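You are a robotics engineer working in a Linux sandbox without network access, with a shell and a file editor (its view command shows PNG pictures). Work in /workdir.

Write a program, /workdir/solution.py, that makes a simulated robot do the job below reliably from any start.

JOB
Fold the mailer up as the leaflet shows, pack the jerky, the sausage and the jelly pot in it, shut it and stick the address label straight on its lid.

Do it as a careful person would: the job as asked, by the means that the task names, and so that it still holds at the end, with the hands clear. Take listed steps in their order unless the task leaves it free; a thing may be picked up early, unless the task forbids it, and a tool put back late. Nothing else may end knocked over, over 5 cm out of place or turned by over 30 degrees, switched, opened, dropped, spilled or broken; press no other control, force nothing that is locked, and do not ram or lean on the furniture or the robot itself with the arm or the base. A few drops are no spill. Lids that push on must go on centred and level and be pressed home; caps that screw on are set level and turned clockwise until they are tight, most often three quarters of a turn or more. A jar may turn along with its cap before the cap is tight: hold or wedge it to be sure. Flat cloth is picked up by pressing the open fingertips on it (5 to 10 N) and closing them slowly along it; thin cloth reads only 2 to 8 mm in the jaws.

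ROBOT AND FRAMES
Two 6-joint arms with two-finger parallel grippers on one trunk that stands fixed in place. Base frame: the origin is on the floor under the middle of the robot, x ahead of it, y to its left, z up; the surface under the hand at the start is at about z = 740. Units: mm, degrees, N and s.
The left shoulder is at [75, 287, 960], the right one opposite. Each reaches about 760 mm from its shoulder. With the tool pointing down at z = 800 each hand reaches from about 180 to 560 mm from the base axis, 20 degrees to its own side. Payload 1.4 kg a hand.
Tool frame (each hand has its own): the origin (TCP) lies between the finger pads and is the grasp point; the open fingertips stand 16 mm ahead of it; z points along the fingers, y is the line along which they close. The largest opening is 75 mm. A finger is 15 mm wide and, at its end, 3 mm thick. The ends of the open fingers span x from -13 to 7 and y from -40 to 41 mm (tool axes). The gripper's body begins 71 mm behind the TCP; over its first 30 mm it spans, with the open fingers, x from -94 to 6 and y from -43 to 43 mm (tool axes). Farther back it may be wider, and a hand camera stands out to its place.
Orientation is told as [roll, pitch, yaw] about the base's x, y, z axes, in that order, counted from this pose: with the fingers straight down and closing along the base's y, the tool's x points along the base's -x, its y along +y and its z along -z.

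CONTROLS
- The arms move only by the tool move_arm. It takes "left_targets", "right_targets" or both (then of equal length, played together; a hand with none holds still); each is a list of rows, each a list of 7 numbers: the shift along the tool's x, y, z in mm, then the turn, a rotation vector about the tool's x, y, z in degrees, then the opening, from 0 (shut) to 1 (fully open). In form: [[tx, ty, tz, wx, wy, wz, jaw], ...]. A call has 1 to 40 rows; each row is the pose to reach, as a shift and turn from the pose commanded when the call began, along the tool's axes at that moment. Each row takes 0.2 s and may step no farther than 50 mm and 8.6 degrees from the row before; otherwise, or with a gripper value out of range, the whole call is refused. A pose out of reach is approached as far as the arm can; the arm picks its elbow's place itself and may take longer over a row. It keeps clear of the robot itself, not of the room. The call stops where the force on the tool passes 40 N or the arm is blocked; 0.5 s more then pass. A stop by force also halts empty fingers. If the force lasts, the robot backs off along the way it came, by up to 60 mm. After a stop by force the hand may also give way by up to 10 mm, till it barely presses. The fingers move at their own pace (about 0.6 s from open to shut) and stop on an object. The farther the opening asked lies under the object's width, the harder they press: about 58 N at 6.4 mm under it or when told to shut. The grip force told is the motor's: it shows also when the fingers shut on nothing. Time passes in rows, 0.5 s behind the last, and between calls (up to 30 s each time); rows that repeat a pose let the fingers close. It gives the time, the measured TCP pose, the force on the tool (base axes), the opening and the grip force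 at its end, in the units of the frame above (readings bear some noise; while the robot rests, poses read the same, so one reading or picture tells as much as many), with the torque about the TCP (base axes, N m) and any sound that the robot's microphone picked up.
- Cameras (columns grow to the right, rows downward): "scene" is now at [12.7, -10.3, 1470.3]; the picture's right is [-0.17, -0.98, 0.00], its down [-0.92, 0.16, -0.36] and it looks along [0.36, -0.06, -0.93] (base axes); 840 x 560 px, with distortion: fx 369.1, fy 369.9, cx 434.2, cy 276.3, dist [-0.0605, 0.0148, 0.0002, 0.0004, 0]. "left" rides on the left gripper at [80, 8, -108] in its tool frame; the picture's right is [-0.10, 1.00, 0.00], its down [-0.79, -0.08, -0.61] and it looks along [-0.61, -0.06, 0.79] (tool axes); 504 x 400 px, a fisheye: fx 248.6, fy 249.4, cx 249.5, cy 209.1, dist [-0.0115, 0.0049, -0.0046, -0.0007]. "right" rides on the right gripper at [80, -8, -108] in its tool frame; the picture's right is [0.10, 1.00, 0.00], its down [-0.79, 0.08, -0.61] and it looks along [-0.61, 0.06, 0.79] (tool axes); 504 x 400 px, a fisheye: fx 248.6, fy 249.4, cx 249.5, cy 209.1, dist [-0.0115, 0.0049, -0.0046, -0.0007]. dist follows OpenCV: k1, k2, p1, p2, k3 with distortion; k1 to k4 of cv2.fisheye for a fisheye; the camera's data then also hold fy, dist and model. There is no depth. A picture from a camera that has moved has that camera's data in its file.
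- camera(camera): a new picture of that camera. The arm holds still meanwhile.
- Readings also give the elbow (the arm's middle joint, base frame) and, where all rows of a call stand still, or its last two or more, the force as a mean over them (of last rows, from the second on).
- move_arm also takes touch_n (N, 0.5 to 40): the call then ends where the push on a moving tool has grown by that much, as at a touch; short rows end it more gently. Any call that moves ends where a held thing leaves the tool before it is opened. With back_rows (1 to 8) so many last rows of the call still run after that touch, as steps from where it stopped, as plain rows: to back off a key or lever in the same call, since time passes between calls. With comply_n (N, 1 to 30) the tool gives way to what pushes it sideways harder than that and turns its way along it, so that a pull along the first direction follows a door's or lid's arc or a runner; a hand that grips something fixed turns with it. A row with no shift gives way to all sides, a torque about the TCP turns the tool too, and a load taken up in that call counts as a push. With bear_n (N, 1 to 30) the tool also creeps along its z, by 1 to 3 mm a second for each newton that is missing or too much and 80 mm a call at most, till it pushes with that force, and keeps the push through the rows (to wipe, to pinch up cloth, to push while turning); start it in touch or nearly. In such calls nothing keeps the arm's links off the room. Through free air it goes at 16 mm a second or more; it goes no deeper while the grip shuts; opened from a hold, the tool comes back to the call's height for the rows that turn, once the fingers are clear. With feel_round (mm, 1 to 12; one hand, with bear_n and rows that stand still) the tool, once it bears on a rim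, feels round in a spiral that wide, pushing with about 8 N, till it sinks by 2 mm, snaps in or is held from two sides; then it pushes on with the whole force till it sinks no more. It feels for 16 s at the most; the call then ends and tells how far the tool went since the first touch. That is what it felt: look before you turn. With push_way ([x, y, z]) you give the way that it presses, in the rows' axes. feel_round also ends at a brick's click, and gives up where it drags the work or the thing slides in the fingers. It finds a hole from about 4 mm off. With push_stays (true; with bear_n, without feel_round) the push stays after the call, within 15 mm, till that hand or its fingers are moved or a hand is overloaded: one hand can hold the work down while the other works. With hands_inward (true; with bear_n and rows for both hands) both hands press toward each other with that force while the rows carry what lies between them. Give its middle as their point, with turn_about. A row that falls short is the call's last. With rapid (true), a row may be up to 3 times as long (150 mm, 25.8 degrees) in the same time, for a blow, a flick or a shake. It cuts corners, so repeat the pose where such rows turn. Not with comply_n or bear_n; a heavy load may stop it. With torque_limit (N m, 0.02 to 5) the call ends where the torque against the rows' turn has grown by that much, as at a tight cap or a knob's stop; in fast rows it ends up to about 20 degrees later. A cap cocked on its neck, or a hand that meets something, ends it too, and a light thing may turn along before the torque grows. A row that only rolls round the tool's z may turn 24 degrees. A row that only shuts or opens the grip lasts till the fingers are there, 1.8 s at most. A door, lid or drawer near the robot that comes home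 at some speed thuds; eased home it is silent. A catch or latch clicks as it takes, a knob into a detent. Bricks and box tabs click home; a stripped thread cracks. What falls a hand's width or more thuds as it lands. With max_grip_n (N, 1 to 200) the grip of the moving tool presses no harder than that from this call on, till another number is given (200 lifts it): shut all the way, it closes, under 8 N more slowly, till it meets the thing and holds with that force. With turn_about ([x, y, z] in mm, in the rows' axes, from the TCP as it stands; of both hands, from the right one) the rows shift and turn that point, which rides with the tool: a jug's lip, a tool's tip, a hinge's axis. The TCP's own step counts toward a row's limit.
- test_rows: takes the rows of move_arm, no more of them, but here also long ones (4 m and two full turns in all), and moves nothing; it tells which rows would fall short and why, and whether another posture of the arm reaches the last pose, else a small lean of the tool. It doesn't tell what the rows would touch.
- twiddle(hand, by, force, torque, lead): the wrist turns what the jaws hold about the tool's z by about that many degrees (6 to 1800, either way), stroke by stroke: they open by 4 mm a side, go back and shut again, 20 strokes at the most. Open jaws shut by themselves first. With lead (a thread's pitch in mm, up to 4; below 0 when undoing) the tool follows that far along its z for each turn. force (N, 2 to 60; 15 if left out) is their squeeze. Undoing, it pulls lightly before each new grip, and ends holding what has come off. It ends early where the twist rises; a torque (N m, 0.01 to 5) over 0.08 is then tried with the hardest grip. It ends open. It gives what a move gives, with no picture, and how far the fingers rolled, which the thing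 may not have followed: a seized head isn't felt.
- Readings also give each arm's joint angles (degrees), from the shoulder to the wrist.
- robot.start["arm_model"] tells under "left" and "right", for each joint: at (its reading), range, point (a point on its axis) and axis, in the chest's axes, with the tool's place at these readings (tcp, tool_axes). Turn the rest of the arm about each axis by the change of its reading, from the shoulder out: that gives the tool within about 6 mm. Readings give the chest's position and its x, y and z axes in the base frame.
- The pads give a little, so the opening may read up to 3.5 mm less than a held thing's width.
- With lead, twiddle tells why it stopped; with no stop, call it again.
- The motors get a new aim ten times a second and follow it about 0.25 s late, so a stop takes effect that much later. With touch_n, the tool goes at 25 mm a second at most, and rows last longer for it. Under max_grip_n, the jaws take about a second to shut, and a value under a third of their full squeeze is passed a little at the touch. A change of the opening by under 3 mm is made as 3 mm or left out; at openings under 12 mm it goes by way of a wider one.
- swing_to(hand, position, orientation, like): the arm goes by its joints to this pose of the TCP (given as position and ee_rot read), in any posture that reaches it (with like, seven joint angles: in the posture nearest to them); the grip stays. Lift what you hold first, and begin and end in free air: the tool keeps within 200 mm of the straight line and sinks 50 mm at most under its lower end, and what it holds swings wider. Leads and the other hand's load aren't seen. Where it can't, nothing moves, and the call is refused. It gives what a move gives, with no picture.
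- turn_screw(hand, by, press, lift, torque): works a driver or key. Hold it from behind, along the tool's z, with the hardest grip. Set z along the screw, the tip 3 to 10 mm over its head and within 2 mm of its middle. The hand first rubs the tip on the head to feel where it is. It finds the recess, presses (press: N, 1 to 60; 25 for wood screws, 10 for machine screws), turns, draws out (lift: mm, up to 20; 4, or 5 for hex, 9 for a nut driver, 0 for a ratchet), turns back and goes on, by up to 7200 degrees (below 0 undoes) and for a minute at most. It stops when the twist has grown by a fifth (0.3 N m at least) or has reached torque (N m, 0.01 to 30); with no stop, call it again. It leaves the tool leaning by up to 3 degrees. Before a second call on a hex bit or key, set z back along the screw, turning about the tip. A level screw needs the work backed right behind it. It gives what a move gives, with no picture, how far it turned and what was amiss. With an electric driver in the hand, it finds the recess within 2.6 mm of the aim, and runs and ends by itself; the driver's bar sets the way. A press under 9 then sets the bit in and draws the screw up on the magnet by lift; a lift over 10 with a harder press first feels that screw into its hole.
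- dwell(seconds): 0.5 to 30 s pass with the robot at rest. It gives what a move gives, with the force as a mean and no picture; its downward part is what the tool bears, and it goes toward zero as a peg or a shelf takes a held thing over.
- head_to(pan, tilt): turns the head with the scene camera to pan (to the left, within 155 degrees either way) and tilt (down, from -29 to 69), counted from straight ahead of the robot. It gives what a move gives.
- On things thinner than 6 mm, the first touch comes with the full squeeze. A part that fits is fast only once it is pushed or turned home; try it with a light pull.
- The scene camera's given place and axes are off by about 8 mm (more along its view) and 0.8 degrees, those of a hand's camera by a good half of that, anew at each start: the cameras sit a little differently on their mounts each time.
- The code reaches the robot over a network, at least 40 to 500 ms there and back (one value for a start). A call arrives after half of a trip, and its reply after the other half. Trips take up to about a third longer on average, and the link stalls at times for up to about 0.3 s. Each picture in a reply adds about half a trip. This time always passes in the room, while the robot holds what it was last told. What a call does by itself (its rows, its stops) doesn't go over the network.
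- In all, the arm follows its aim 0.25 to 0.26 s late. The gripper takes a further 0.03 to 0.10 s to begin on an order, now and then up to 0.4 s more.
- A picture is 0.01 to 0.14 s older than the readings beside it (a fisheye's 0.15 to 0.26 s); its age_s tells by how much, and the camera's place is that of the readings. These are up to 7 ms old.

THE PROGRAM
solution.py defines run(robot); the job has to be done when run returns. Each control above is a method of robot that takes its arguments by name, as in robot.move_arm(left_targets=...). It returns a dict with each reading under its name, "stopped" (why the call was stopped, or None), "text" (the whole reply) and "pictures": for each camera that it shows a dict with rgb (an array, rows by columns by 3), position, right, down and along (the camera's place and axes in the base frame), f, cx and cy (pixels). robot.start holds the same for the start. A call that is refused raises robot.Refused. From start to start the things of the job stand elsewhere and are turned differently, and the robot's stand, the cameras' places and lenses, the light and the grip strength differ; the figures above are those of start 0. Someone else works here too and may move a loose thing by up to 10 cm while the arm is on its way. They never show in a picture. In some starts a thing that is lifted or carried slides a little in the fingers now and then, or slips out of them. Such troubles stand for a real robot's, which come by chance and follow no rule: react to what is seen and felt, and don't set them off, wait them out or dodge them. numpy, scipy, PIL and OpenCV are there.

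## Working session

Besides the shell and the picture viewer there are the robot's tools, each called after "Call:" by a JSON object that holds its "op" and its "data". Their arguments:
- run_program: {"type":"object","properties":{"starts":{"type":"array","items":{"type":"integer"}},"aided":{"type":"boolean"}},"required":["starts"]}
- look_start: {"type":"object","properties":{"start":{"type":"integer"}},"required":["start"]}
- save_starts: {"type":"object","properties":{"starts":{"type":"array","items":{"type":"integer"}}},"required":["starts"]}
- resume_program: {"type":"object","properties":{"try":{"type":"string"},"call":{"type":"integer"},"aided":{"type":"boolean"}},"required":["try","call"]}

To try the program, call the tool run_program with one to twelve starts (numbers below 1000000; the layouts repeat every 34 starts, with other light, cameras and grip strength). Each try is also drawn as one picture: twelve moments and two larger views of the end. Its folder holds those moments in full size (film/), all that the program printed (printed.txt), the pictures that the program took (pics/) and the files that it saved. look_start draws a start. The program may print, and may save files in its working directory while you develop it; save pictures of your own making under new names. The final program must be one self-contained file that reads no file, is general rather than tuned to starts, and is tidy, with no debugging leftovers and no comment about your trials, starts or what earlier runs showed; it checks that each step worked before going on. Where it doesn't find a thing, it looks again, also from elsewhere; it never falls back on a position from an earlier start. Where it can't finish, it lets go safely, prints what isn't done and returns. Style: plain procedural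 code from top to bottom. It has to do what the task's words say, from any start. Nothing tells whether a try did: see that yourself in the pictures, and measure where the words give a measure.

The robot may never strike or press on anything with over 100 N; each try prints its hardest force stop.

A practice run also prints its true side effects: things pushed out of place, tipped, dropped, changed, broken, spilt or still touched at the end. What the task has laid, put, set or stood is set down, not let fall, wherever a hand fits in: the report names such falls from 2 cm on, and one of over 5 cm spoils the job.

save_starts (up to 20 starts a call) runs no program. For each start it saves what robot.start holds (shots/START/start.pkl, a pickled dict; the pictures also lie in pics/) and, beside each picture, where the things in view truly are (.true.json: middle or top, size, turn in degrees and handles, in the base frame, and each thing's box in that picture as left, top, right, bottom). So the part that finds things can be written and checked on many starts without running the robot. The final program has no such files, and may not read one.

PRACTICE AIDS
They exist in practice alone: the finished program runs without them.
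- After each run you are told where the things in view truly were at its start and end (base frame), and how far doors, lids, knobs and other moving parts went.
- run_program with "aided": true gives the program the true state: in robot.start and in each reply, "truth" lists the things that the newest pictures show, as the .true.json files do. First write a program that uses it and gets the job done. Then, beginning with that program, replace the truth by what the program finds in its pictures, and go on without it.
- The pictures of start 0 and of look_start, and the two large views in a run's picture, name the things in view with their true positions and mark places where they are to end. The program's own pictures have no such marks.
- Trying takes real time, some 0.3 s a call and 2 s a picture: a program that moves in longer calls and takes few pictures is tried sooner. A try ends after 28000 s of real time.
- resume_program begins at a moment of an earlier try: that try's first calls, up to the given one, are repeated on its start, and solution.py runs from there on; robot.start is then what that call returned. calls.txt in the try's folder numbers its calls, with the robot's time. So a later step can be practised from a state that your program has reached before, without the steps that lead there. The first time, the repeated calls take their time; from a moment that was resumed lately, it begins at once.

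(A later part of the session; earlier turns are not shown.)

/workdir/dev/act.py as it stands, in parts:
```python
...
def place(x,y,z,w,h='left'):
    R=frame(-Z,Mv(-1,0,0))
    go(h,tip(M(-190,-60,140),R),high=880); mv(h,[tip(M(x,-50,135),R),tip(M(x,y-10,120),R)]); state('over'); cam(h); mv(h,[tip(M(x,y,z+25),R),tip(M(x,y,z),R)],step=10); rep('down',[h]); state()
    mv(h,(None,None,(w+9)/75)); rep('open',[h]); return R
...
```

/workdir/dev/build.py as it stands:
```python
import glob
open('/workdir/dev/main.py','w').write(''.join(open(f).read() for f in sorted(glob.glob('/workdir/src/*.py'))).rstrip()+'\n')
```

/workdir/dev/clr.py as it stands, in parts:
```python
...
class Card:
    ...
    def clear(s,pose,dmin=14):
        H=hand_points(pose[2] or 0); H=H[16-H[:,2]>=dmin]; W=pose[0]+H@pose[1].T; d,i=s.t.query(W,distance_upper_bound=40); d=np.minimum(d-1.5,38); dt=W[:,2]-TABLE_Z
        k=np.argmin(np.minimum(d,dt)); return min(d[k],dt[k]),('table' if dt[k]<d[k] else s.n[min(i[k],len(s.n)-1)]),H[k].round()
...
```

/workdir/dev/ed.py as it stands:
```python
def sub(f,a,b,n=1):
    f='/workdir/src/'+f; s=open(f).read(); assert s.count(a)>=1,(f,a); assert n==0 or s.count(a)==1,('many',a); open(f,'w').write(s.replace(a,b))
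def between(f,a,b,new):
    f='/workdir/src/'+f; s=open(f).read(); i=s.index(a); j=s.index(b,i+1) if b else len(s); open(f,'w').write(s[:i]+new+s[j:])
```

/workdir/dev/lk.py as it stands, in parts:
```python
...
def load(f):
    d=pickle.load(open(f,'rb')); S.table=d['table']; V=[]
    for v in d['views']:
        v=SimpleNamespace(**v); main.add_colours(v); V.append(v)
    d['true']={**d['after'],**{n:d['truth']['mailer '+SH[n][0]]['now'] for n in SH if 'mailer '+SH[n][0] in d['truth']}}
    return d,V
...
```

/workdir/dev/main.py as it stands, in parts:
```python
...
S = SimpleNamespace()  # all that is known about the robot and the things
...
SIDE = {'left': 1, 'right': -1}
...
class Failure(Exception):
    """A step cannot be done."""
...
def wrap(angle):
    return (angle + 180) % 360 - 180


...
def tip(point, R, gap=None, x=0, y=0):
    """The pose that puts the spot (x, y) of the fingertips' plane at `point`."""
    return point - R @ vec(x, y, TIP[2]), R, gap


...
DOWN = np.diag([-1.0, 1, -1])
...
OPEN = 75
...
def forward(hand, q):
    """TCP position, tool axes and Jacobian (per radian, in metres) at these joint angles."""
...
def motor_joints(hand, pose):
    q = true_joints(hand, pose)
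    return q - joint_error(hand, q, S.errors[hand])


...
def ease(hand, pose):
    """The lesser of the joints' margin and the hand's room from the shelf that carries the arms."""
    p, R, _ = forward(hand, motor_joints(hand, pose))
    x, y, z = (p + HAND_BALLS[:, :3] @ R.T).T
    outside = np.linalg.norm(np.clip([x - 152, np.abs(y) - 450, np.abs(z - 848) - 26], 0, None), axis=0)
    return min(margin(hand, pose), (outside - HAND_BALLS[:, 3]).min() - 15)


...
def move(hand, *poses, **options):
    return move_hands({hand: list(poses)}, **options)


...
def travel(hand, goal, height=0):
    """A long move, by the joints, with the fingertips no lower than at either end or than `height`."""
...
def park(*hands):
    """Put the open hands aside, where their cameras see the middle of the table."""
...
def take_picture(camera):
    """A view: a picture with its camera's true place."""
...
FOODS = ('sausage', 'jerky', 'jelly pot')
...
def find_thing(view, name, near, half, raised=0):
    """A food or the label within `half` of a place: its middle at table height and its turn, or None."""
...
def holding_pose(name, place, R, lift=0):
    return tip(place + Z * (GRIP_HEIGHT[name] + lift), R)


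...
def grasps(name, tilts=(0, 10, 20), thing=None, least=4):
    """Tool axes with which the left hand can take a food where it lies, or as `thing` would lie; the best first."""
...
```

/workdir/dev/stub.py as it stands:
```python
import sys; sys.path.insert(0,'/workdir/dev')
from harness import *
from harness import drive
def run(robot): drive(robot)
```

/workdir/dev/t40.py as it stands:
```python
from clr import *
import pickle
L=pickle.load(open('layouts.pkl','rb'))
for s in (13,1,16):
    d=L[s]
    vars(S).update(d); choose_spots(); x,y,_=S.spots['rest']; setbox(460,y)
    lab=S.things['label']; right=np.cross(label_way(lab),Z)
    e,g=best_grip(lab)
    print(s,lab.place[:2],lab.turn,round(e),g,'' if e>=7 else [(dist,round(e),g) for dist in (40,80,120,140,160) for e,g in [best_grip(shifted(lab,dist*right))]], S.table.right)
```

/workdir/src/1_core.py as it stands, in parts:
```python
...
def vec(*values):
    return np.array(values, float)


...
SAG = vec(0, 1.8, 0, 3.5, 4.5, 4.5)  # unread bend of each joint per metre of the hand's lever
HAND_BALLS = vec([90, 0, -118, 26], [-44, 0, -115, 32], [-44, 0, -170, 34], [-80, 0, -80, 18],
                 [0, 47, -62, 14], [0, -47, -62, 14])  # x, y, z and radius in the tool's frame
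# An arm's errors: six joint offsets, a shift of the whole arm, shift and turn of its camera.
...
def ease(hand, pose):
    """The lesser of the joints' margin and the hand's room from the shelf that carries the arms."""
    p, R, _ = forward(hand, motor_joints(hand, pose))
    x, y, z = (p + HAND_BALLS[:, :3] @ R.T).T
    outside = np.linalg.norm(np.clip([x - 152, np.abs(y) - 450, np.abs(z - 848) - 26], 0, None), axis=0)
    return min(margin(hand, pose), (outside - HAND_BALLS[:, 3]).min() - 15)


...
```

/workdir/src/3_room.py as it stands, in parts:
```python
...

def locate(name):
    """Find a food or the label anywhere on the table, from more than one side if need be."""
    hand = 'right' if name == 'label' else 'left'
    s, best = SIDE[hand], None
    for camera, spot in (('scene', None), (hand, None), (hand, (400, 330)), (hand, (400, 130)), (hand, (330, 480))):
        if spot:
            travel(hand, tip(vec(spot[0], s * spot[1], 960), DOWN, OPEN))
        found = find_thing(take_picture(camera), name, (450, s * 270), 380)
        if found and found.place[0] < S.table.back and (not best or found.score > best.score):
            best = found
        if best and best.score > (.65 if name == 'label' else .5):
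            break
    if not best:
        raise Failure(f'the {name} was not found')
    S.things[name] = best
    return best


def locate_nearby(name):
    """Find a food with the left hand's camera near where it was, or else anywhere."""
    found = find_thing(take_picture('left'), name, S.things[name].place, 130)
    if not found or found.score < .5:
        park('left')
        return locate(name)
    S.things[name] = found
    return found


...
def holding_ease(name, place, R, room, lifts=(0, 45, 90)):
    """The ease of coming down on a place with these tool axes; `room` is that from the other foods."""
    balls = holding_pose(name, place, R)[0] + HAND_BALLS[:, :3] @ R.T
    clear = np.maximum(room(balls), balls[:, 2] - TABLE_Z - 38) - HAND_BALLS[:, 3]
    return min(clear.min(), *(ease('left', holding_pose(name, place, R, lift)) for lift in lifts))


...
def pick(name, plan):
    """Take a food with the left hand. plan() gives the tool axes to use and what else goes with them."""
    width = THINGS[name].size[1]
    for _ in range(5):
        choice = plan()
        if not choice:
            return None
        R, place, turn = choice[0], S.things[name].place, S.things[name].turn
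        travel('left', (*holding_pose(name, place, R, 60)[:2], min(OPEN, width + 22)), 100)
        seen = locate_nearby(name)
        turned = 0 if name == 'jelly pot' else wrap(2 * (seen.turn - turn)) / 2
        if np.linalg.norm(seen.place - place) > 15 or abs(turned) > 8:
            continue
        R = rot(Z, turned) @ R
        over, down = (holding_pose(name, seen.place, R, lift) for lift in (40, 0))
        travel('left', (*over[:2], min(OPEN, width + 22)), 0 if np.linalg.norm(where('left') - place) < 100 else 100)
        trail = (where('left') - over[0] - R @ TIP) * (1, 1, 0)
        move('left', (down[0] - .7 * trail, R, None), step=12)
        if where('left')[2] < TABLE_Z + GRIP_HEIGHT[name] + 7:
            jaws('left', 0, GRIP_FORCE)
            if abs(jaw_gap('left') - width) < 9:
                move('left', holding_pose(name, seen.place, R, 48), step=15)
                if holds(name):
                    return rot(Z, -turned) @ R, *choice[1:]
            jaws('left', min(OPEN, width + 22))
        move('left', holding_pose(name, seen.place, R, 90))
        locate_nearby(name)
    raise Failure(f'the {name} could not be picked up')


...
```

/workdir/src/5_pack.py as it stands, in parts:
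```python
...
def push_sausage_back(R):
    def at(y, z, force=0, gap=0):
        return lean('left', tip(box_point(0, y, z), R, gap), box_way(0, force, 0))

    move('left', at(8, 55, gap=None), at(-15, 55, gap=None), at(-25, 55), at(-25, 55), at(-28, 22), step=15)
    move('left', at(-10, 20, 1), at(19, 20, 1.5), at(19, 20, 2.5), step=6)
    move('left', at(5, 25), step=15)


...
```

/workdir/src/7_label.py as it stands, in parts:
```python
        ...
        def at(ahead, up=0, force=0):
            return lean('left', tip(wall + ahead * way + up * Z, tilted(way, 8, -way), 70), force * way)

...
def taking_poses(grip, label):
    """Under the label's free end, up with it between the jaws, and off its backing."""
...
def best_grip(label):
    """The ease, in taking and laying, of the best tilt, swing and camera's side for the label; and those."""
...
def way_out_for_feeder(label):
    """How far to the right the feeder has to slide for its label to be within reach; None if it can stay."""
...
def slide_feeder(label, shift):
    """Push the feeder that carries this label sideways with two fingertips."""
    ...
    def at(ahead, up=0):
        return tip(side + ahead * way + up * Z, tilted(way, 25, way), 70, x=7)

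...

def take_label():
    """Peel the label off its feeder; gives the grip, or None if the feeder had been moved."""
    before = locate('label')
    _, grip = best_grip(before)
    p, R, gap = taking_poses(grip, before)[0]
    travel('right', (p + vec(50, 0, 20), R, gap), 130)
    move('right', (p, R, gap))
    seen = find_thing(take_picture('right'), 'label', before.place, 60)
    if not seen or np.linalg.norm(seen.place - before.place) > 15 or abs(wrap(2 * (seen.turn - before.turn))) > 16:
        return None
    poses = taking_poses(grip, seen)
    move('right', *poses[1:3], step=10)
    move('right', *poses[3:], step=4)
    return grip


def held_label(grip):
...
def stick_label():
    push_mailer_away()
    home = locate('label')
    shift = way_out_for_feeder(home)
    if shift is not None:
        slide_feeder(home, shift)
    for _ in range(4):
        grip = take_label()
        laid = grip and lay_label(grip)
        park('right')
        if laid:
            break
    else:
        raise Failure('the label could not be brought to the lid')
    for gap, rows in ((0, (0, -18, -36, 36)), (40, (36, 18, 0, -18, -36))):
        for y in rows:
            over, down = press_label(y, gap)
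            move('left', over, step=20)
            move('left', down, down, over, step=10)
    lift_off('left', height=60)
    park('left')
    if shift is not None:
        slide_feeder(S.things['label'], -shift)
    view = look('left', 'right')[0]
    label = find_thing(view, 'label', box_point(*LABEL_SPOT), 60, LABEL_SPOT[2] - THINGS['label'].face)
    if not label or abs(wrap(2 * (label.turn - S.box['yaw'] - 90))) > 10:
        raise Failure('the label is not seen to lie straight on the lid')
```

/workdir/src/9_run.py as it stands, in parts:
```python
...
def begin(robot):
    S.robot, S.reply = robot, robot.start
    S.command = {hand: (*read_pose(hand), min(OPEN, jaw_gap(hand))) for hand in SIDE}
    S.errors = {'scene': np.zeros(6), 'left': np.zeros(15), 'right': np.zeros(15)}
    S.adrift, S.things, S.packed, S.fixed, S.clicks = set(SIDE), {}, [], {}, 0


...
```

```bash
cd /workdir/dev; cat > e1.py <<'E'
from ed import *
sub('1_core.py','''HAND_BALLS = vec([90, 0, -118, 26], [-44, 0, -115, 32], [-44, 0, -170, 34], [-80, 0, -80, 18],
                 [0, 47, -62, 14], [0, -47, -62, 14])  # x, y, z and radius in the tool's frame''',
'''HAND_BALLS = vec([90, 0, -118, 22], [-44, 0, -115, 32], [-44, 0, -170, 34], [-77, 37, -67, 22], [-77, -37, -67, 22],
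                 [-4, 46, -55, 14], [-4, -46, -55, 14])  # x, y, z and radius in the tool's frame''')
sub('1_core.py','np.abs(y) - 450, np.abs(z - 848) - 26]','np.abs(y) - 440, np.abs(z - 832) - 40]')
sub('1_core.py','(outside - HAND_BALLS[:, 3]).min() - 15)','(outside - HAND_BALLS[:, 3]).min() - 18)')
E
python e1.py; python build.py; sed -i 's/for s in (13,1,16):/for s in L:/' t40.py; (time python t39.py) 2>&1 | cut -c1-330 & (python t40.py > t40.out; python t44.py > t44.out); wait; cut -c1-250 t40.out; cat t44.out
```

```text
2 | 1s | sausa [290. 355.]->[294. 385.] t0 | jelly [540. 296.]->[476. 476.] t0 | DRAG jerky [579.  72.] | jerky [540. 142.]->[359. 515.] t20 | PACK
16 | 1s | sausa [378. 249.]->[411. 476.] t0 | jelly [588. 184.]->[567. 424.] t20 | PACK | jerky [623. 322.]->[515. 320.] t30
18 | 22s | sausa [359. 225.]->[294. 385.] t0 | jerky [521. 199.]->[554. 359.] t10 | jelly [469.  82.]->[658. 346.] t40 | PACK | jelly [658. 346.]->[515. 346.] t40
22 | 2s | sausa [394. 423.]->[398. 476.] t0 | jelly [535. 221.]->[567. 346.] t20 | DRAG jerky [688. 123.] | DRAG jerky [627. 174.] | jerky [566. 226.]->[554. 476.] t20 | PACK
23 | 0s | sausa [413. 354.]->[333. 502.] t0 | PACK | jerky [650. 417.]->[515. 372.] t40
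25 | 3s | sausa [317. 194.]->[294. 385.] t0 | jerky [567. 161.]->[632. 398.] t50 | PACK | jerky [632. 398.]->[450. 398.] t50
33 | 0s | jerky [435. 460.]->[437. 489.] t0 | PACK | sausa [249. 366.]->[294. 372.] t20

real	0m54.174s
user	0m53.872s
sys	0m0.100s
0 [ 210. -449.] 17.0 4 (45, 15, 1) [(40, 4, (45, 15, 1)), (80, 4, (45, 15, 1)), (120, 4, (45, 15, 1)), (140, 4, (45, 15, 1)), (160, 2, (40, 15, 1))] -720.0
1 [ 477. -474.] 7.0 8 (45, -15, -1)  -480.0
2 [ 388. -403.] -15.0 7 (45, 0, -1) [(40, 8, (45, 15, -1)), (80, 8, (45, 0, -1)), (120, 8, (45, 0, -1)), (140, 8, (45, -15, -1)), (160, 8, (45, -15, -1))] -605.0
3 [ 361. -466.] -31.0 8 (45, 0, -1)  -765.0
4 [ 386. -324.] -19.0 8 (45, 0, -1)  -640.0
5 [ 381. -388.] -29.0 8 (45, 0, -1)  -620.0
6 [ 522. -374.] -30.0 8 (45, 0, -1)  -600.0
7 [ 339. -471.] 12.0 8 (45, 30, 1)  -630.0
8 [ 395. -451.] 29.0 4 (45, 15, 1) [(40, 4, (45, 15, 1)), (80, 4, (45, 15, 1)), (120, -5, (45, 0, 1)), (140, -5, (45, 0, 1)), (160, -5, (45, 0, 1))] -620.0
9 [ 492. -268.] -21.0 8 (45, 0, -1)  -615.0
10 [ 252. -314.] 36.0 6 (45, 45, 1) [(40, 3, (45, 30, 1)), (80, 3, (45, 30, 1)), (120, 3, (45, 30, 1)), (140, -1, (45, 30, 1)), (160, -3, (45, 15, 1))] -685.0
11 [ 455. -350.] -22.0 8 (45, 0, -1)  -630.0
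12 [ 561. -358.] -38.0 8 (45, 0, -1)  -590.0
13 [ 296. -365.] -12.0 8 (30, -15, -1)  -775.0
14 [ 358. -357.] 2.0 8 (45, 30, 1)  -495.0
15 [ 428. -378.] -24.0 8 (45, 0, -1)  -795.0
16 [ 551. -471.] 10.0 8 (45, -15, -1)  -615.0
17 [ 595. -261.] -36.0 8 (45, 0, -1)  -635.0
18 [ 381. -471.] -37.0 8 (45, 0, -1)  -704.415
19 [ 449. -499.] 24.0 4 (45, 15, 1) [(40, 4, (45, 15, 1)), (80, -5, (45, 0, 1)), (120, -5, (45, 0, 1)), (140, -19, (45, -15, 1)), (160, -19, (45, -15, 1))] -690.0
20 [ 520. -409.] 5.0 8 (45, 0, -1)  -620.0
21 [ 449. -419.] 1.0 8 (45, 0, -1)  -710.0
22 [ 440. -423.] -2.0 8 (45, 0, -1)  -600.0
23 [ 511. -356.] -15.0 8 (45, 0, -1)  -645.0
24 [ 319. -485.] 4.0 8 (45, 30, 1)  -700.0
25 [ 381. -550.] 29.0 1 (45, 15, 1) [(40, -5, (45, 0, 1)), (80, -5, (45, 0, 1)), (120, -19, (45, -15, 1)), (140, -19, (45, -15, 1)), (160, -19, (45, -15, 1))] -545.0
26 [ 509. -354.] -2.0 8 (45, 0, -1)  -575.0
27 [ 505. -354.] -10.0 8 (45, 0, -1)  -615.0
28 [ 485. -461.] 14.0 8 (45, 30, 1)  -551.53
29 [ 557. -286.] 16.0 8 (45, 0, -1)  -480.0
30 [ 241. -356.] -12.0 -32 (40, -15, -1) [(40, -32, (45, 15, 1)), (80, -8, (45, 45, 1)), (120, 8, (45, 30, 1)), (140, 8, (45, 30, 1)), (160, 8, (45, 30, 1))] -625.0
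31 [ 421. -286.] -27.0 8 (45, 0, -1)  -570.0
32 [ 535. -410.] 10.0 8 (45, 0, -1)  -705.0
33 [ 433. -346.] -27.0 8 (45, 0, -1)  -575.0
walls 380 -40
walls 405 -40
walls 380 60
   lid hook left turn 4 d 0.1 13 [-3. -3.  0.] [-34.  60.  64.  94.  47. -50.] ease 1
walls 405 60
   lid hook left turn 6 d 0.2 13 [-4. -5.  0.] [-32.  66.  53.  99.  46. -48.] ease 1
right 378 -30
right 405 -30
   back ear right turn 3 d 0.1 0 [ 1. -2. -0.] [  2.  88.  22.  82.  38. -15.] ease 1
right 378 180
right 405 180
   back ear right turn 5 d 0.2 0 [-1. -5.  0.] [24. 92. 14. 58. 38. 21.] ease 1
left 378 -40
left 405 -40
left 378 60
left 405 60
   back ear left turn 3 d 0.1 0 [-1. -3.  0.] [ -1.  92.  14.  90.  39. -20.] ease 1
lid 385 -40 -90
lid 425 -40 -96
   pinch left turn 4 d 0.1 2 [-4. -1.  1.] [ 15.  72.  14.  97.  44. -78.] ease 1
   pinch in left turn 4 d 0.1 0 [-4. -1.  1.] [ 15.  72.  14.  97.  44. -78.] ease 1
   flap left turn 6 d 0.2 3 [-5. -3.  1.] [ 32.  62.  14.  80.  68. -62.] ease 1
lid 425 50 -96
   pinch left turn 6 d 0.2 0 [-6.  0.  1.] [ -0.  68.  14. 111.  46. -98.] ease 1
   pinch in left turn 4 d 0.1 0 [-4. -0.  0.] [  4.  72.  14. 107.  45. -92.] ease 1
lid 425 -40 -85
   pinch right turn 5 d 0.1 0 [ 5.  0. -0.] [  1.  67.  14. 109.  45. -96.] ease 1
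   pinch in right turn 3 d 0.1 0 [ 3. -0. -0.] [  5.  67.  24. 100.  45. -89.] ease 1
lid 445 -30 -93
   pinch left turn 5 d 0.2 2 [-5. -1.  1.] [ 12.  72.  14.  95.  44. -77.] ease 1
   pinch in left turn 5 d 0.2 0 [-5. -1.  1.] [ 12.  72.  14.  95.  44. -77.] ease 1
   flap left turn 7 d 0.3 3 [-6. -3.  1.] [ 30.  63.  14.  79.  68. -61.] ease 1
   over left turn 3 d 0.1 0 [-2. -2.  0.] [ 44.  59.  21.  83.  72. -46.] ease 1
0.020861220359802247
```

```bash
cd /workdir/dev; cat > t50.py <<'E'
from clr import *
import pickle
L=pickle.load(open('layouts.pkl','rb'))
fit=np.array([[-77,37,-67,41],[-77,-37,-67,41],[-6,46,-51,31],[-6,-46,-51,31],[94,16,-121,17],[94,-16,-121,17]],float)
def room(pose):
    p,R,_=forward('left',motor_joints('left',pose)); W=p+fit[:,:3]@R.T
    q=np.stack([W[:,0]-152,np.abs(W[:,1])-435,np.abs(W[:,2]-824)-33],-1)
    return (np.linalg.norm(q.clip(0),axis=-1)-fit[:,3]).min()
for s,d in L.items():
    vars(S).update(pickle.loads(pickle.dumps(d))); S.packed=[]
    for n in FOODS:
        t=S.things[n]
        if t.place[0]<300:
            g=grasps(n); print(s,n,t.place[:2].round(),round(t.turn),len(g),g and [round(room(holding_pose(n,t.place,g[0],l))) for l in (0,45,60,90)],g and g[0][:,[2,0]].T.round(2).tolist())
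E
python t50.py; sed 's/^L=/main.HAND_BALLS[:]=vec([90, 0, -118, 26], [-44, 0, -115, 32], [-44, 0, -170, 34], [-80, 0, -80, 18],[-80, 0, -80, 18],[0, 47, -62, 14], [0, -47, -62, 14])\nL=/' t39.py > t39b.py; python t39b.py 18
```

```text
0 sausage [240. 272.] -91 6 [12, 12, 16, 34] [[0.0, 0.0, -1.0], [-0.02, -1.0, 0.0]]
2 sausage [290. 355.] 121 6 [65, 71, 73, 83] [[0.0, -0.0, -1.0], [-0.52, 0.86, 0.0]]
3 sausage [257.  82.] 158 0 [] []
7 jerky [254. 141.] 149 0 [] []
9 jerky [211. 412.] 91 0 [] []
10 jelly pot [280. 260.] 180 23 [38, 42, 48, 65] [[-0.0, -0.0, -1.0], [0.17, 0.98, 0.0]]
19 jelly pot [233. 139.] -4 2 [6, 8, 14, 35] [[0.0, 0.0, -1.0], [-0.17, -0.98, 0.0]]
28 jerky [257. 279.] 69 5 [34, 34, 36, 49] [[0.0, 0.0, -1.0], [-0.36, -0.93, 0.0]]
29 jelly pot [286. 416.] 128 28 [60, 60, 63, 75] [[0.0, -0.0, -1.0], [-0.17, 0.98, 0.0]]
30 jerky [276. 424.] -130 2 [42, 65, 67, 76] [[0.0, 0.0, -1.0], [-0.64, -0.77, 0.0]]
30 jelly pot [234. 243.] -102 2 [7, 8, 14, 36] [[0.0, 0.0, -1.0], [-0.17, -0.98, 0.0]]
32 jelly pot [275. 242.] 168 22 [33, 37, 43, 61] [[-0.0, -0.0, -1.0], [0.17, 0.98, 0.0]]
33 sausage [249. 366.] -163 0 [] []
33 jelly pot [241. 473.] -139 22 [23, 24, 28, 46] [[0.0, -0.0, -1.0], [-0.5, 0.87, 0.0]]
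18 | 21s | sausa [359. 225.]->[294. 385.] t0 | jerky [521. 199.]->[554. 359.] t10 | jelly [469.  82.]->[658. 346.] t40 | PACK | jelly [658. 346.]->[515. 346.] t40
```

```bash
cd /workdir; grep -h "find label" runs/107_start*/log.txt | cut -c1-80; grep -n "clicks\|click" runs/107_start*/log.txt | cut -c1-170
```

```text
  52 find label scene 0.70 err [10. -6.] 0
  659 find label scene 0.57 err [12. -4.] -2
  661 find label right None
  664 find label right 0.60 err [ 594. -141.] -17
  52 find label scene 0.81 err [-4. -2.] 0
  52 find label scene 0.80 err [-14.  -7.] -0
  742 find label scene 0.78 err [-14.  -7.] -0
  743 find label scene 0.77 err [-14.  -7.] -0
  747 find label right 0.78 err [-16.  -6.] 0
  785 find label scene 0.89 err [-11.7  -6. ] 0
  52 find label scene 0.69 err [ 2. -5.] 0
  772 find label scene 0.71 err [ 2. -5.] 0
  773 find label scene 0.71 err [ 2. -5.] 0
  777 find label right 0.78 err [ 4. -3.] 0
  815 find label scene 0.87 err [-0.4 -2.2] 0
  52 find label scene 0.57 err [1. 4.] -51
  54 find label right None
  57 find label right 0.88 err [11.  3.] 1
  52 find label scene 0.71 err [8. 2.] 0
  723 find label scene 0.74 err [9. 3.] 0
  724 find label scene 0.74 err [9. 3.] 0
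  728 find label right 0.86 err [7. 2.] 0
  766 find label scene 0.93 err [6. 5.] 0
  52 find label scene 0.55 err [ 0. -8.] 64
  54 find label right None
  57 find label right 0.82 err [ 7. -3.] 0
  677 find label scene 0.58 err [ -1. -20.] 90
  679 find label right None
  682 find label right 0.79 err [ 7. -3.] -0
  683 find label scene None
  685 find label right 0.79 err [ 7. -3.] -0
  52 find label scene 0.86 err [-7. -2.] 0
  52 find label scene 0.88 err [-2.  1.] 0
  52 find label scene 0.77 err [-6. -6.] -0
runs/107_start0/log.txt:141:  402 lock_side:1513 B=88 rt=89 ri=91 r[96 36 22]g9 heard:click, click
runs/107_start0/log.txt:186:  495 lock_side:1509 M390,-43,0 y-92 t0 lt=80 li=99 l[-91 29 17]g14 heard:click, click
runs/107_start10/log.txt:153:  442 lock_side:1509 M398,162,0 y-89 t0 B=87 rt=80 ri=99 r[88 29 21]g14 heard:click, click
runs/107_start13/log.txt:155:  409 lock_side:1514 B=85 rt=82 ri=98 r[93 37 22]g20 heard:click, click
runs/107_start13/log.txt:230:  563 lock_side:1509 M407,-36,0 y-92 t0 lt=80 li=99 l[-92 29 17]g15 heard:click, click
runs/107_start17/log.txt:178:  454 lock_side:1514 M394,150,8 y-87 t4 F=88 rt=81 ri=98 r[93 32 18]g20 heard:click, click
runs/107_start17/log.txt:253:  605 lock_side:1510 M402,-14,0 y-93 t0 lt=88 li=92 l[-90 41 23]g15 heard:click, click
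runs/107_start18/log.txt:154:  424 lock_side:1513 M385,-27,2 y-90 t1 rt=82 ri=98 r[94 33 20]g9 heard:click, click
runs/107_start18/log.txt:226:  611 lock_side:1509 M392,-54,0 y-92 t0 lt=80 li=99 l[-88 29 21]g14 heard:click, click
runs/107_start22/log.txt:156:  432 lock_side:1509 M392,26,0 y-92 t0 rt=80 ri=99 r[90 27 16]g14 heard:click, click
runs/107_start22/log.txt:208:  557 lock_side:1510 M386,-37,0 y-91 t0 lt=90 li=90 l[-91 36 20]g14 heard:click, click
runs/107_start25/log.txt:141:  387 lock_side:1513 B=87 rt=81 ri=99 r[93 35 20]g9 heard:click, click
runs/107_start25/log.txt:189:  493 lock_side:1509 M388,-45,0 y-91 t0 lt=80 li=99 l[-89 31 19]g14 heard:click, click
runs/107_start31/log.txt:187:  500 lock_side:1514 M412,181,10 y-79 t5 rt=95 ri=85 r[90 34 17]g20 heard:click, click
runs/107_start9/log.txt:141:  387 lock_side:1513 B=87 rt=81 ri=99 r[89 32 22]g9 heard:click, click
```

```bash
cd /workdir/dev; cat > e2.py <<'E'
from ed import *
between('3_room.py','def locate(name):','def locate_nearby','''def locate(name, near=None):
    """Find a food or the label, near a place or anywhere on its side of the table, from several sides if need be."""
    hand = 'right' if name == 'label' else 'left'
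    s, best = SIDE[hand], None
    region = ((450, s * 270), 380) if near is None else (near, 140)
    for spot, camera in product((None, (400, 330), (400, 130), (330, 480)), ('scene', hand)):
        if spot and camera == 'scene':
            travel(hand, tip(vec(spot[0], s * spot[1], 960), DOWN, OPEN))
        found = find_thing(take_picture(camera), name, *region)
        if found and found.place[0] < S.table.back and (not best or found.score > best.score):
            best = found
        if best and best.score > (.65 if name == 'label' else .5):
            break
    if not best:
        raise Failure(f'the {name} was not found')
    S.things[name] = best
    return best


''')
sub('3_room.py',"return min(clear.min(), *(ease('left', holding_pose(name, place, R, lift)) for lift in lifts))",
 "return min(clear.min(), *(ease('left', holding_pose(name, place, R, lift)) for lift in lifts)) - S.wariness[name]")
sub('3_room.py',"""        move('left', (down[0] - .7 * trail, R, None), step=12)
""","""        if move('left', (down[0] - .7 * trail, R, None), step=12):
            S.wariness[name] += 6  # something was in the way: the next grasp has to have more room
""")
sub('9_run.py',"S.adrift, S.things, S.packed, S.fixed, S.clicks = set(SIDE), {}, [], {}, 0",
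 "S.adrift, S.things, S.packed, S.fixed, S.clicks = set(SIDE), {}, [], {}, 0\n    S.wariness = dict.fromkeys(FOODS, 0)")
between('7_label.py','def take_label():','    poses = taking_poses(grip, seen)','''def take_label():
    """Peel the label off its feeder; gives the grip, or None if the feeder was not where it was thought to be."""
    before = S.things['label']
    _, grip = best_grip(before)
    p, R, gap = taking_poses(grip, before)[0]
    travel('right', (p + vec(50, 0, 20), R, gap), 130)
    move('right', (p, R, gap))
    seen = find_thing(take_picture('right'), 'label', before.place, 60)
    if not seen or seen.score < .65:
        park('right')
        locate('label', before.place)
        return None
    S.things['label'] = seen
    if np.linalg.norm(seen.place - before.place) > 15 or abs(wrap(2 * (seen.turn - before.turn))) > 16:
        return None
''')
sub('7_label.py',"""    home = locate('label')
    shift = way_out_for_feeder(home)
    if shift is not None:
        slide_feeder(home, shift)
""","""    home = locate('label', S.things['label'].place)
    shift = way_out_for_feeder(home)
    if shift is not None:
        slide_feeder(home, shift)
        locate('label', home.place + shift)
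""")
sub('5_pack.py',"at(19, 20, 1.5), at(19, 20, 2.5), step=6)","at(19, 20, 1), at(19, 20, 1.5), step=6)")
E
python e2.py; python build.py; cd ..; cp dev/stub.py solution.py; grep -n "push_sausage\|== 1[012]" -A0 runs/107_start18/log.txt runs/107_start17/log.txt runs/107_start13/log.txt runs/107_start22/log.txt| cut -c1-200
```

```text
runs/107_start18/log.txt:231:== 10 packing the sausage call 624 t1032 real 1583
--
runs/107_start18/log.txt:239:  637 push_sausage:1585 lid=-10 l[ 1 -27 25]g0
runs/107_start18/log.txt:240:  638 push_sausage:1586 M413,-39,1 y-97 t0 sausa437,-38,21 y-93 t0 l[ 3 29 23]g0
--
runs/107_start18/log.txt:242:== 11 packing the jerky call 646 t1078 real 1640
--
runs/107_start18/log.txt:250:== 12 packing the jelly pot call 664 t1112 real 1682
--
runs/107_start17/log.txt:258:== 10 packing the sausage call 617 t1148 real 1740
--
runs/107_start17/log.txt:265:  630 push_sausage:1586 M407,1,0 y-93 t0 sausa448,-6,21 y-93 t0 l[ 3 31 25]g0
--
runs/107_start17/log.txt:268:== 11 packing the jerky call 638 t1190 real 1777
--
runs/107_start17/log.txt:277:== 12 packing the jelly pot call 656 t1224 real 1812
--
runs/107_start13/log.txt:236:== 10 packing the sausage call 576 t1038 real 1592
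--
runs/107_start13/log.txt:242:  589 push_sausage:1586 M411,-20,1 y-93 t0 sausa451,-24,22 y-93 t11 l[ 2 29 26]g0
runs/107_start13/log.txt:243:  590 push_sausage:1587 sausa448,-23,21 y-93 t0 l[-3 7 23]g0
--
runs/107_start13/log.txt:245:== 11 packing the jerky call 597 t1080 real 1639
--
runs/107_start13/log.txt:258:== 12 packing the jelly pot call 627 t1133 real 1700
--
runs/107_start22/log.txt:213:== 10 packing the sausage call 569 t958 real 1353
--
runs/107_start22/log.txt:219:  584 push_sausage:1586 M388,-26,1 y-91 t0 sausa429,-28,21 y89 t0 l[ 2 29 22]g0
--
runs/107_start22/log.txt:221:== 11 packing the jerky call 593 t1002 real 1408
--
runs/107_start22/log.txt:230:== 12 packing the jelly pot call 611 t1031 real 1441
```

Call:
{"op": "run_program", "data": {"starts": [9,10,31,18,25,0,30,2,3,7,12,19], "aided": true}}

```text
start 9: the program ran to its end; ended at 1056 s after 603 calls; force stops 0; side effects: parcel sausage broken; picture: runs/109_start9/film.png
truly, at the start (base frame, mm): mailer middle [517.0, 17.0, 741.0], turned 119.0 degrees; jerky middle [211.0, 412.0, 750.0], turned 91.0 degrees; mailer inside top [514.0, 15.0, 743.0], turned 119.0 degrees; sausage middle [387.0, 369.0, 758.0], turned -44.0 degrees; jelly pot middle [311.0, 542.0, 759.0], turned -69.0 degrees; address label middle [492.0, -268.0, 815.0], turned -111.0 degrees; label feeder middle [530.0, -282.0, 777.0], turned -111.0 degrees; mailer left lid wing middle [408.0, -178.0, 741.0], turned to 0.0 degrees (shut 90.0, open 0.0); mailer tuck flap middle [272.0, -122.0, 741.0], turned to -0.0 degrees (shut 90.0, open 0.0); mailer lid middle [351.0, -77.0, 741.0], turned to -0.0 degrees (shut 90.0, open 0.0); mailer left back ear middle [496.0, -139.0, 741.0], turned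 to 0.0 degrees (shut 90.0, open 0.0); mailer back wall middle [433.0, -31.0, 741.0], turned to -0.0 degrees (shut 90.0, open 0.0); mailer left inner wall middle [621.0, -167.0, 741.0], turned to 0.0 degrees (shut 90.0, open 0.0); mailer left wall top middle [602.0, -134.0, 741.0], turned to 0.0 degrees (shut 90.0, open 0.0); mailer left outer wall middle [584.0, -101.0, 741.0], turned to 0.0 degrees (shut 90.0, open 0.0)
truly, at the end (base frame, mm): 
truly, parts that move: mailer left lid wing turns from 90 (shut) to 0 (open) degrees: 0 at the start, 0 to 15.2 on the way, 4.4 at the end; mailer tuck flap turns from 90 (shut) to 0 (open) degrees: -0 at the start, -12 to 3.4 on the way, -2 at the end; mailer lid turns from 90 (shut) to 0 (open) degrees: -0 at the start, -60.8 to 45.5 on the way, 25.9 at the end; mailer left back ear turns from 90 (shut) to 0 (open) degrees: 0 at the start, -27.9 to 146.5 on the way, 89.5 at the end; mailer back wall turns from 90 (shut) to 0 (open) degrees: -0 at the start, -0 to 146.9 on the way, 91.1 at the end; mailer left inner wall turns from 90 (shut) to 0 (open) degrees: 0 at the start, 0 to 107.2 on the way, 85.3 at the end; mailer left wall top turns from 90 (shut) to 0 (open) degrees: 0 at the start, -0.1 to 99.4 on the way, 94.1 at the end; mailer left outer wall turns from 90 (shut) to 0 (open) degrees: 0 at the start, 0 to 90.3 on the way, 89.7 at the end
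0@0 1@51 2@68 3@113 4@177 5@239 6@265 7@328 8@394 9@450 10@506 11@527 12@553 13@573 FAILURE the right hand could not get there: out of reach real 1645s

start 10: the program ran to its end; ended at 1614 s after 729 calls; force stops 1, the hardest at 44 N; side effects: none; picture: runs/109_start10/film.png
truly, at the start (base frame, mm): mailer middle [465.0, -59.0, 741.0], turned 79.0 degrees; jerky middle [505.0, 297.0, 750.0], turned -42.0 degrees; mailer inside top [461.0, -58.0, 743.0], turned 79.0 degrees; sausage middle [306.0, 380.0, 758.0], turned 85.0 degrees; jelly pot middle [280.0, 260.0, 759.0], turned 180.0 degrees; address label middle [252.0, -314.0, 815.0], turned -54.0 degrees; mailer right lid wing middle [301.0, 92.0, 741.0], turned to 0.0 degrees (shut 90.0, open 0.0); label feeder middle [285.0, -290.0, 777.0], turned -54.0 degrees; mailer right back ear middle [397.0, 82.0, 741.0], turned to 0.0 degrees (shut 90.0, open 0.0); mailer lid middle [278.0, -21.0, 741.0], turned to -0.0 degrees (shut 90.0, open 0.0); mailer left inner wall middle [423.0, -266.0, 741.0], turned to 0.0 degrees (shut 90.0, open 0.0); mailer tuck flap middle [189.0, -3.0, 741.0], turned to -0.0 degrees (shut 90.0, open 0.0); mailer right wall top middle [499.0, 111.0, 741.0], turned to 0.0 degrees (shut 90.0, open 0.0); mailer back wall middle [371.0, -40.0, 741.0], turned to -0.0 degrees (shut 90.0, open 0.0); mailer right inner wall middle [507.0, 147.0, 741.0], turned to 0.0 degrees (shut 90.0, open 0.0); mailer right outer wall middle [492.0, 74.0, 741.0], turned to 0.0 degrees (shut 90.0, open 0.0)
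truly, at the end (base frame, mm): address label middle [480.0, 31.0, 810.0], turned -88.0 degrees; label feeder middle [285.0, -290.0, 777.0], turned -54.0 degrees; mailer left wall top middle [474.0, 151.0, 810.0], turned to 94.6 degrees (shut 90.0, open 0.0); mailer left outer wall middle [474.0, 155.0, 776.0], turned to 89.6 degrees (shut 90.0, open 0.0); mailer left inner wall middle [474.0, 148.0, 776.0], turned to 84.8 degrees (shut 90.0, open 0.0); mailer lid middle [478.0, 54.0, 808.0], turned to 91.5 degrees (shut 90.0, open 0.0); mailer front wall middle [416.0, 51.0, 776.0], turned to 89.5 degrees (shut 90.0, open 0.0); mailer right wall top middle [482.0, -44.0, 810.0], turned to 93.9 degrees (shut 90.0, open 0.0); mailer right outer wall middle [482.0, -47.0, 776.0], turned to 89.6 degrees (shut 90.0, open 0.0); mailer right inner wall middle [481.0, -40.0, 776.0], turned to 85.5 degrees (shut 90.0, open 0.0); mailer back wall middle [539.0, 56.0, 776.0], turned to 90.7 degrees (shut 90.0, open 0.0)
truly, parts that move: mailer right lid wing turns from 90 (shut) to 0 (open) degrees: 0 at the start, -0.3 to 115.8 on the way, 89.1 at the end; mailer right back ear turns from 90 (shut) to 0 (open) degrees: 0 at the start, -29.2 to 151.8 on the way, 89.5 at the end; mailer lid turns from 90 (shut) to 0 (open) degrees: -0 at the start, -58.3 to 91.5 on the way, 91.5 at the end; mailer left inner wall turns from 90 (shut) to 0 (open) degrees: 0 at the start, 0 to 107.4 on the way, 84.8 at the end; mailer tuck flap turns from 90 (shut) to 0 (open) degrees: -0 at the start, -1.3 to 122.5 on the way, 88.5 at the end; mailer right wall top turns from 90 (shut) to 0 (open) degrees: 0 at the start, 0 to 99.3 on the way, 93.9 at the end; mailer back wall turns from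 90 (shut) to 0 (open) degrees: -0 at the start, -0 to 147.4 on the way, 90.7 at the end; mailer right inner wall turns from 90 (shut) to 0 (open) degrees: 0 at the start, 0 to 109.8 on the way, 85.5 at the end
0@0 1@51 2@94 3@159 4@223 5@285 6@311 7@374 8@429 9@485 10@537 11@558 12@576 13@594 14@615 15@631 16@679 17@729 real 2281s

start 31: the program ran to its end; ended at 1445 s after 759 calls; force stops 0; side effects: none; picture: runs/109_start31/film.png
truly, at the start (base frame, mm): mailer middle [457.0, 99.0, 741.0], turned -110.0 degrees; jerky middle [498.0, 506.0, 750.0], turned 81.0 degrees; mailer inside top [461.0, 98.0, 743.0], turned -110.0 degrees; sausage middle [473.0, 377.0, 758.0], turned 160.0 degrees; jelly pot middle [412.0, 509.0, 759.0], turned -9.0 degrees; address label middle [421.0, -286.0, 815.0], turned -117.0 degrees; label feeder middle [457.0, -304.0, 777.0], turned -117.0 degrees; mailer right inner wall middle [387.0, -99.0, 741.0], turned to 0.0 degrees (shut 90.0, open 0.0); mailer right wall top middle [399.0, -64.0, 741.0], turned to 0.0 degrees (shut 90.0, open 0.0); mailer right outer wall middle [412.0, -28.0, 741.0], turned to 0.0 degrees (shut 90.0, open 0.0); mailer right back ear middle [505.0, -50.0, 741.0], turned to 0.0 degrees (shut 90.0, open 0.0); mailer right front ear middle [326.0, 13.0, 741.0], turned to -0.0 degrees (shut 90.0, open 0.0)
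truly, at the end (base frame, mm): address label middle [481.0, 17.0, 810.0], turned -88.0 degrees; label feeder middle [457.0, -304.0, 777.0], turned -117.0 degrees; mailer left wall top middle [471.0, 139.0, 810.0], turned to 94.3 degrees (shut 90.0, open 0.0); mailer left outer wall middle [471.0, 142.0, 776.0], turned to 89.6 degrees (shut 90.0, open 0.0); mailer left inner wall middle [471.0, 135.0, 776.0], turned to 85.1 degrees (shut 90.0, open 0.0); mailer right wall top middle [478.0, -56.0, 810.0], turned to 94.6 degrees (shut 90.0, open 0.0); mailer lid middle [475.0, 41.0, 808.0], turned to 91.5 degrees (shut 90.0, open 0.0); mailer front wall middle [413.0, 39.0, 776.0], turned to 89.5 degrees (shut 90.0, open 0.0); mailer right outer wall middle [478.0, -60.0, 776.0], turned to 89.6 degrees (shut 90.0, open 0.0); mailer right inner wall middle [478.0, -53.0, 776.0], turned to 84.8 degrees (shut 90.0, open 0.0); mailer back wall middle [535.0, 43.0, 776.0], turned to 90.7 degrees (shut 90.0, open 0.0)
truly, parts that move: mailer right inner wall turns from 90 (shut) to 0 (open) degrees: 0 at the start, 0 to 107.6 on the way, 84.8 at the end; mailer right wall top turns from 90 (shut) to 0 (open) degrees: 0 at the start, 0 to 99.1 on the way, 94.6 at the end; mailer right outer wall turns from 90 (shut) to 0 (open) degrees: 0 at the start, 0 to 90.4 on the way, 89.6 at the end; mailer right back ear turns from 90 (shut) to 0 (open) degrees: 0 at the start, -27.9 to 146.9 on the way, 89.5 at the end; mailer right front ear turns from 90 (shut) to 0 (open) degrees: -0 at the start, -27.9 to 151.5 on the way, 89.5 at the end; mailer left front ear turns from 90 (shut) to 0 (open) degrees: -0 at the start, -27.9 to 151.2 on the way, 89.5 at the end; mailer left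 inner wall turns from 90 (shut) to 0 (open) degrees: 0 at the start, 0 to 105.8 on the way, 85.1 at the end; mailer left wall top turns from 90 (shut) to 0 (open) degrees: 0 at the start, -0.1 to 98.5 on the way, 94.3 at the end
0@0 1@51 2@94 3@175 4@239 5@303 6@329 7@392 8@451 9@507 10@562 11@583 12@601 13@619 14@640 15@660 16@709 17@759 real 2060s

start 18: the program ran to its end; ended at 1378 s after 770 calls; force stops 0; side effects: none; picture: runs/109_start18/film.png
truly, at the start (base frame, mm): mailer middle [280.0, -127.0, 741.0], turned -92.0 degrees; jerky middle [521.0, 199.0, 750.0], turned -171.0 degrees; mailer inside top [284.0, -127.0, 743.0], turned -92.0 degrees; sausage middle [359.0, 225.0, 758.0], turned -67.0 degrees; jelly pot middle [469.0, 82.0, 759.0], turned 134.0 degrees; address label middle [381.0, -471.0, 815.0], turned -127.0 degrees; mailer right back ear middle [371.0, -255.0, 741.0], turned to 0.0 degrees (shut 90.0, open 0.0); mailer right outer wall middle [276.0, -262.0, 741.0], turned to 0.0 degrees (shut 90.0, open 0.0); mailer back wall middle [376.0, -130.0, 741.0], turned to -0.0 degrees (shut 90.0, open 0.0); mailer right wall top middle [274.0, -300.0, 741.0], turned to 0.0 degrees (shut 90.0, open 0.0); mailer right inner wall middle [273.0, -337.0, 741.0], turned to 0.0 degrees (shut 90.0, open 0.0); mailer right lid wing middle [467.0, -248.0, 741.0], turned to 0.0 degrees (shut 90.0, open 0.0); mailer right front ear middle [181.0, -249.0, 741.0], turned to -0.0 degrees (shut 90.0, open 0.0); mailer lid middle [471.0, -133.0, 741.0], turned to -0.0 degrees (shut 90.0, open 0.0); mailer front wall middle [185.0, -124.0, 741.0], turned to 0.0 degrees (shut 90.0, open 0.0); mailer left back ear middle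 [379.0, -5.0, 741.0], turned to 0.0 degrees (shut 90.0, open 0.0)
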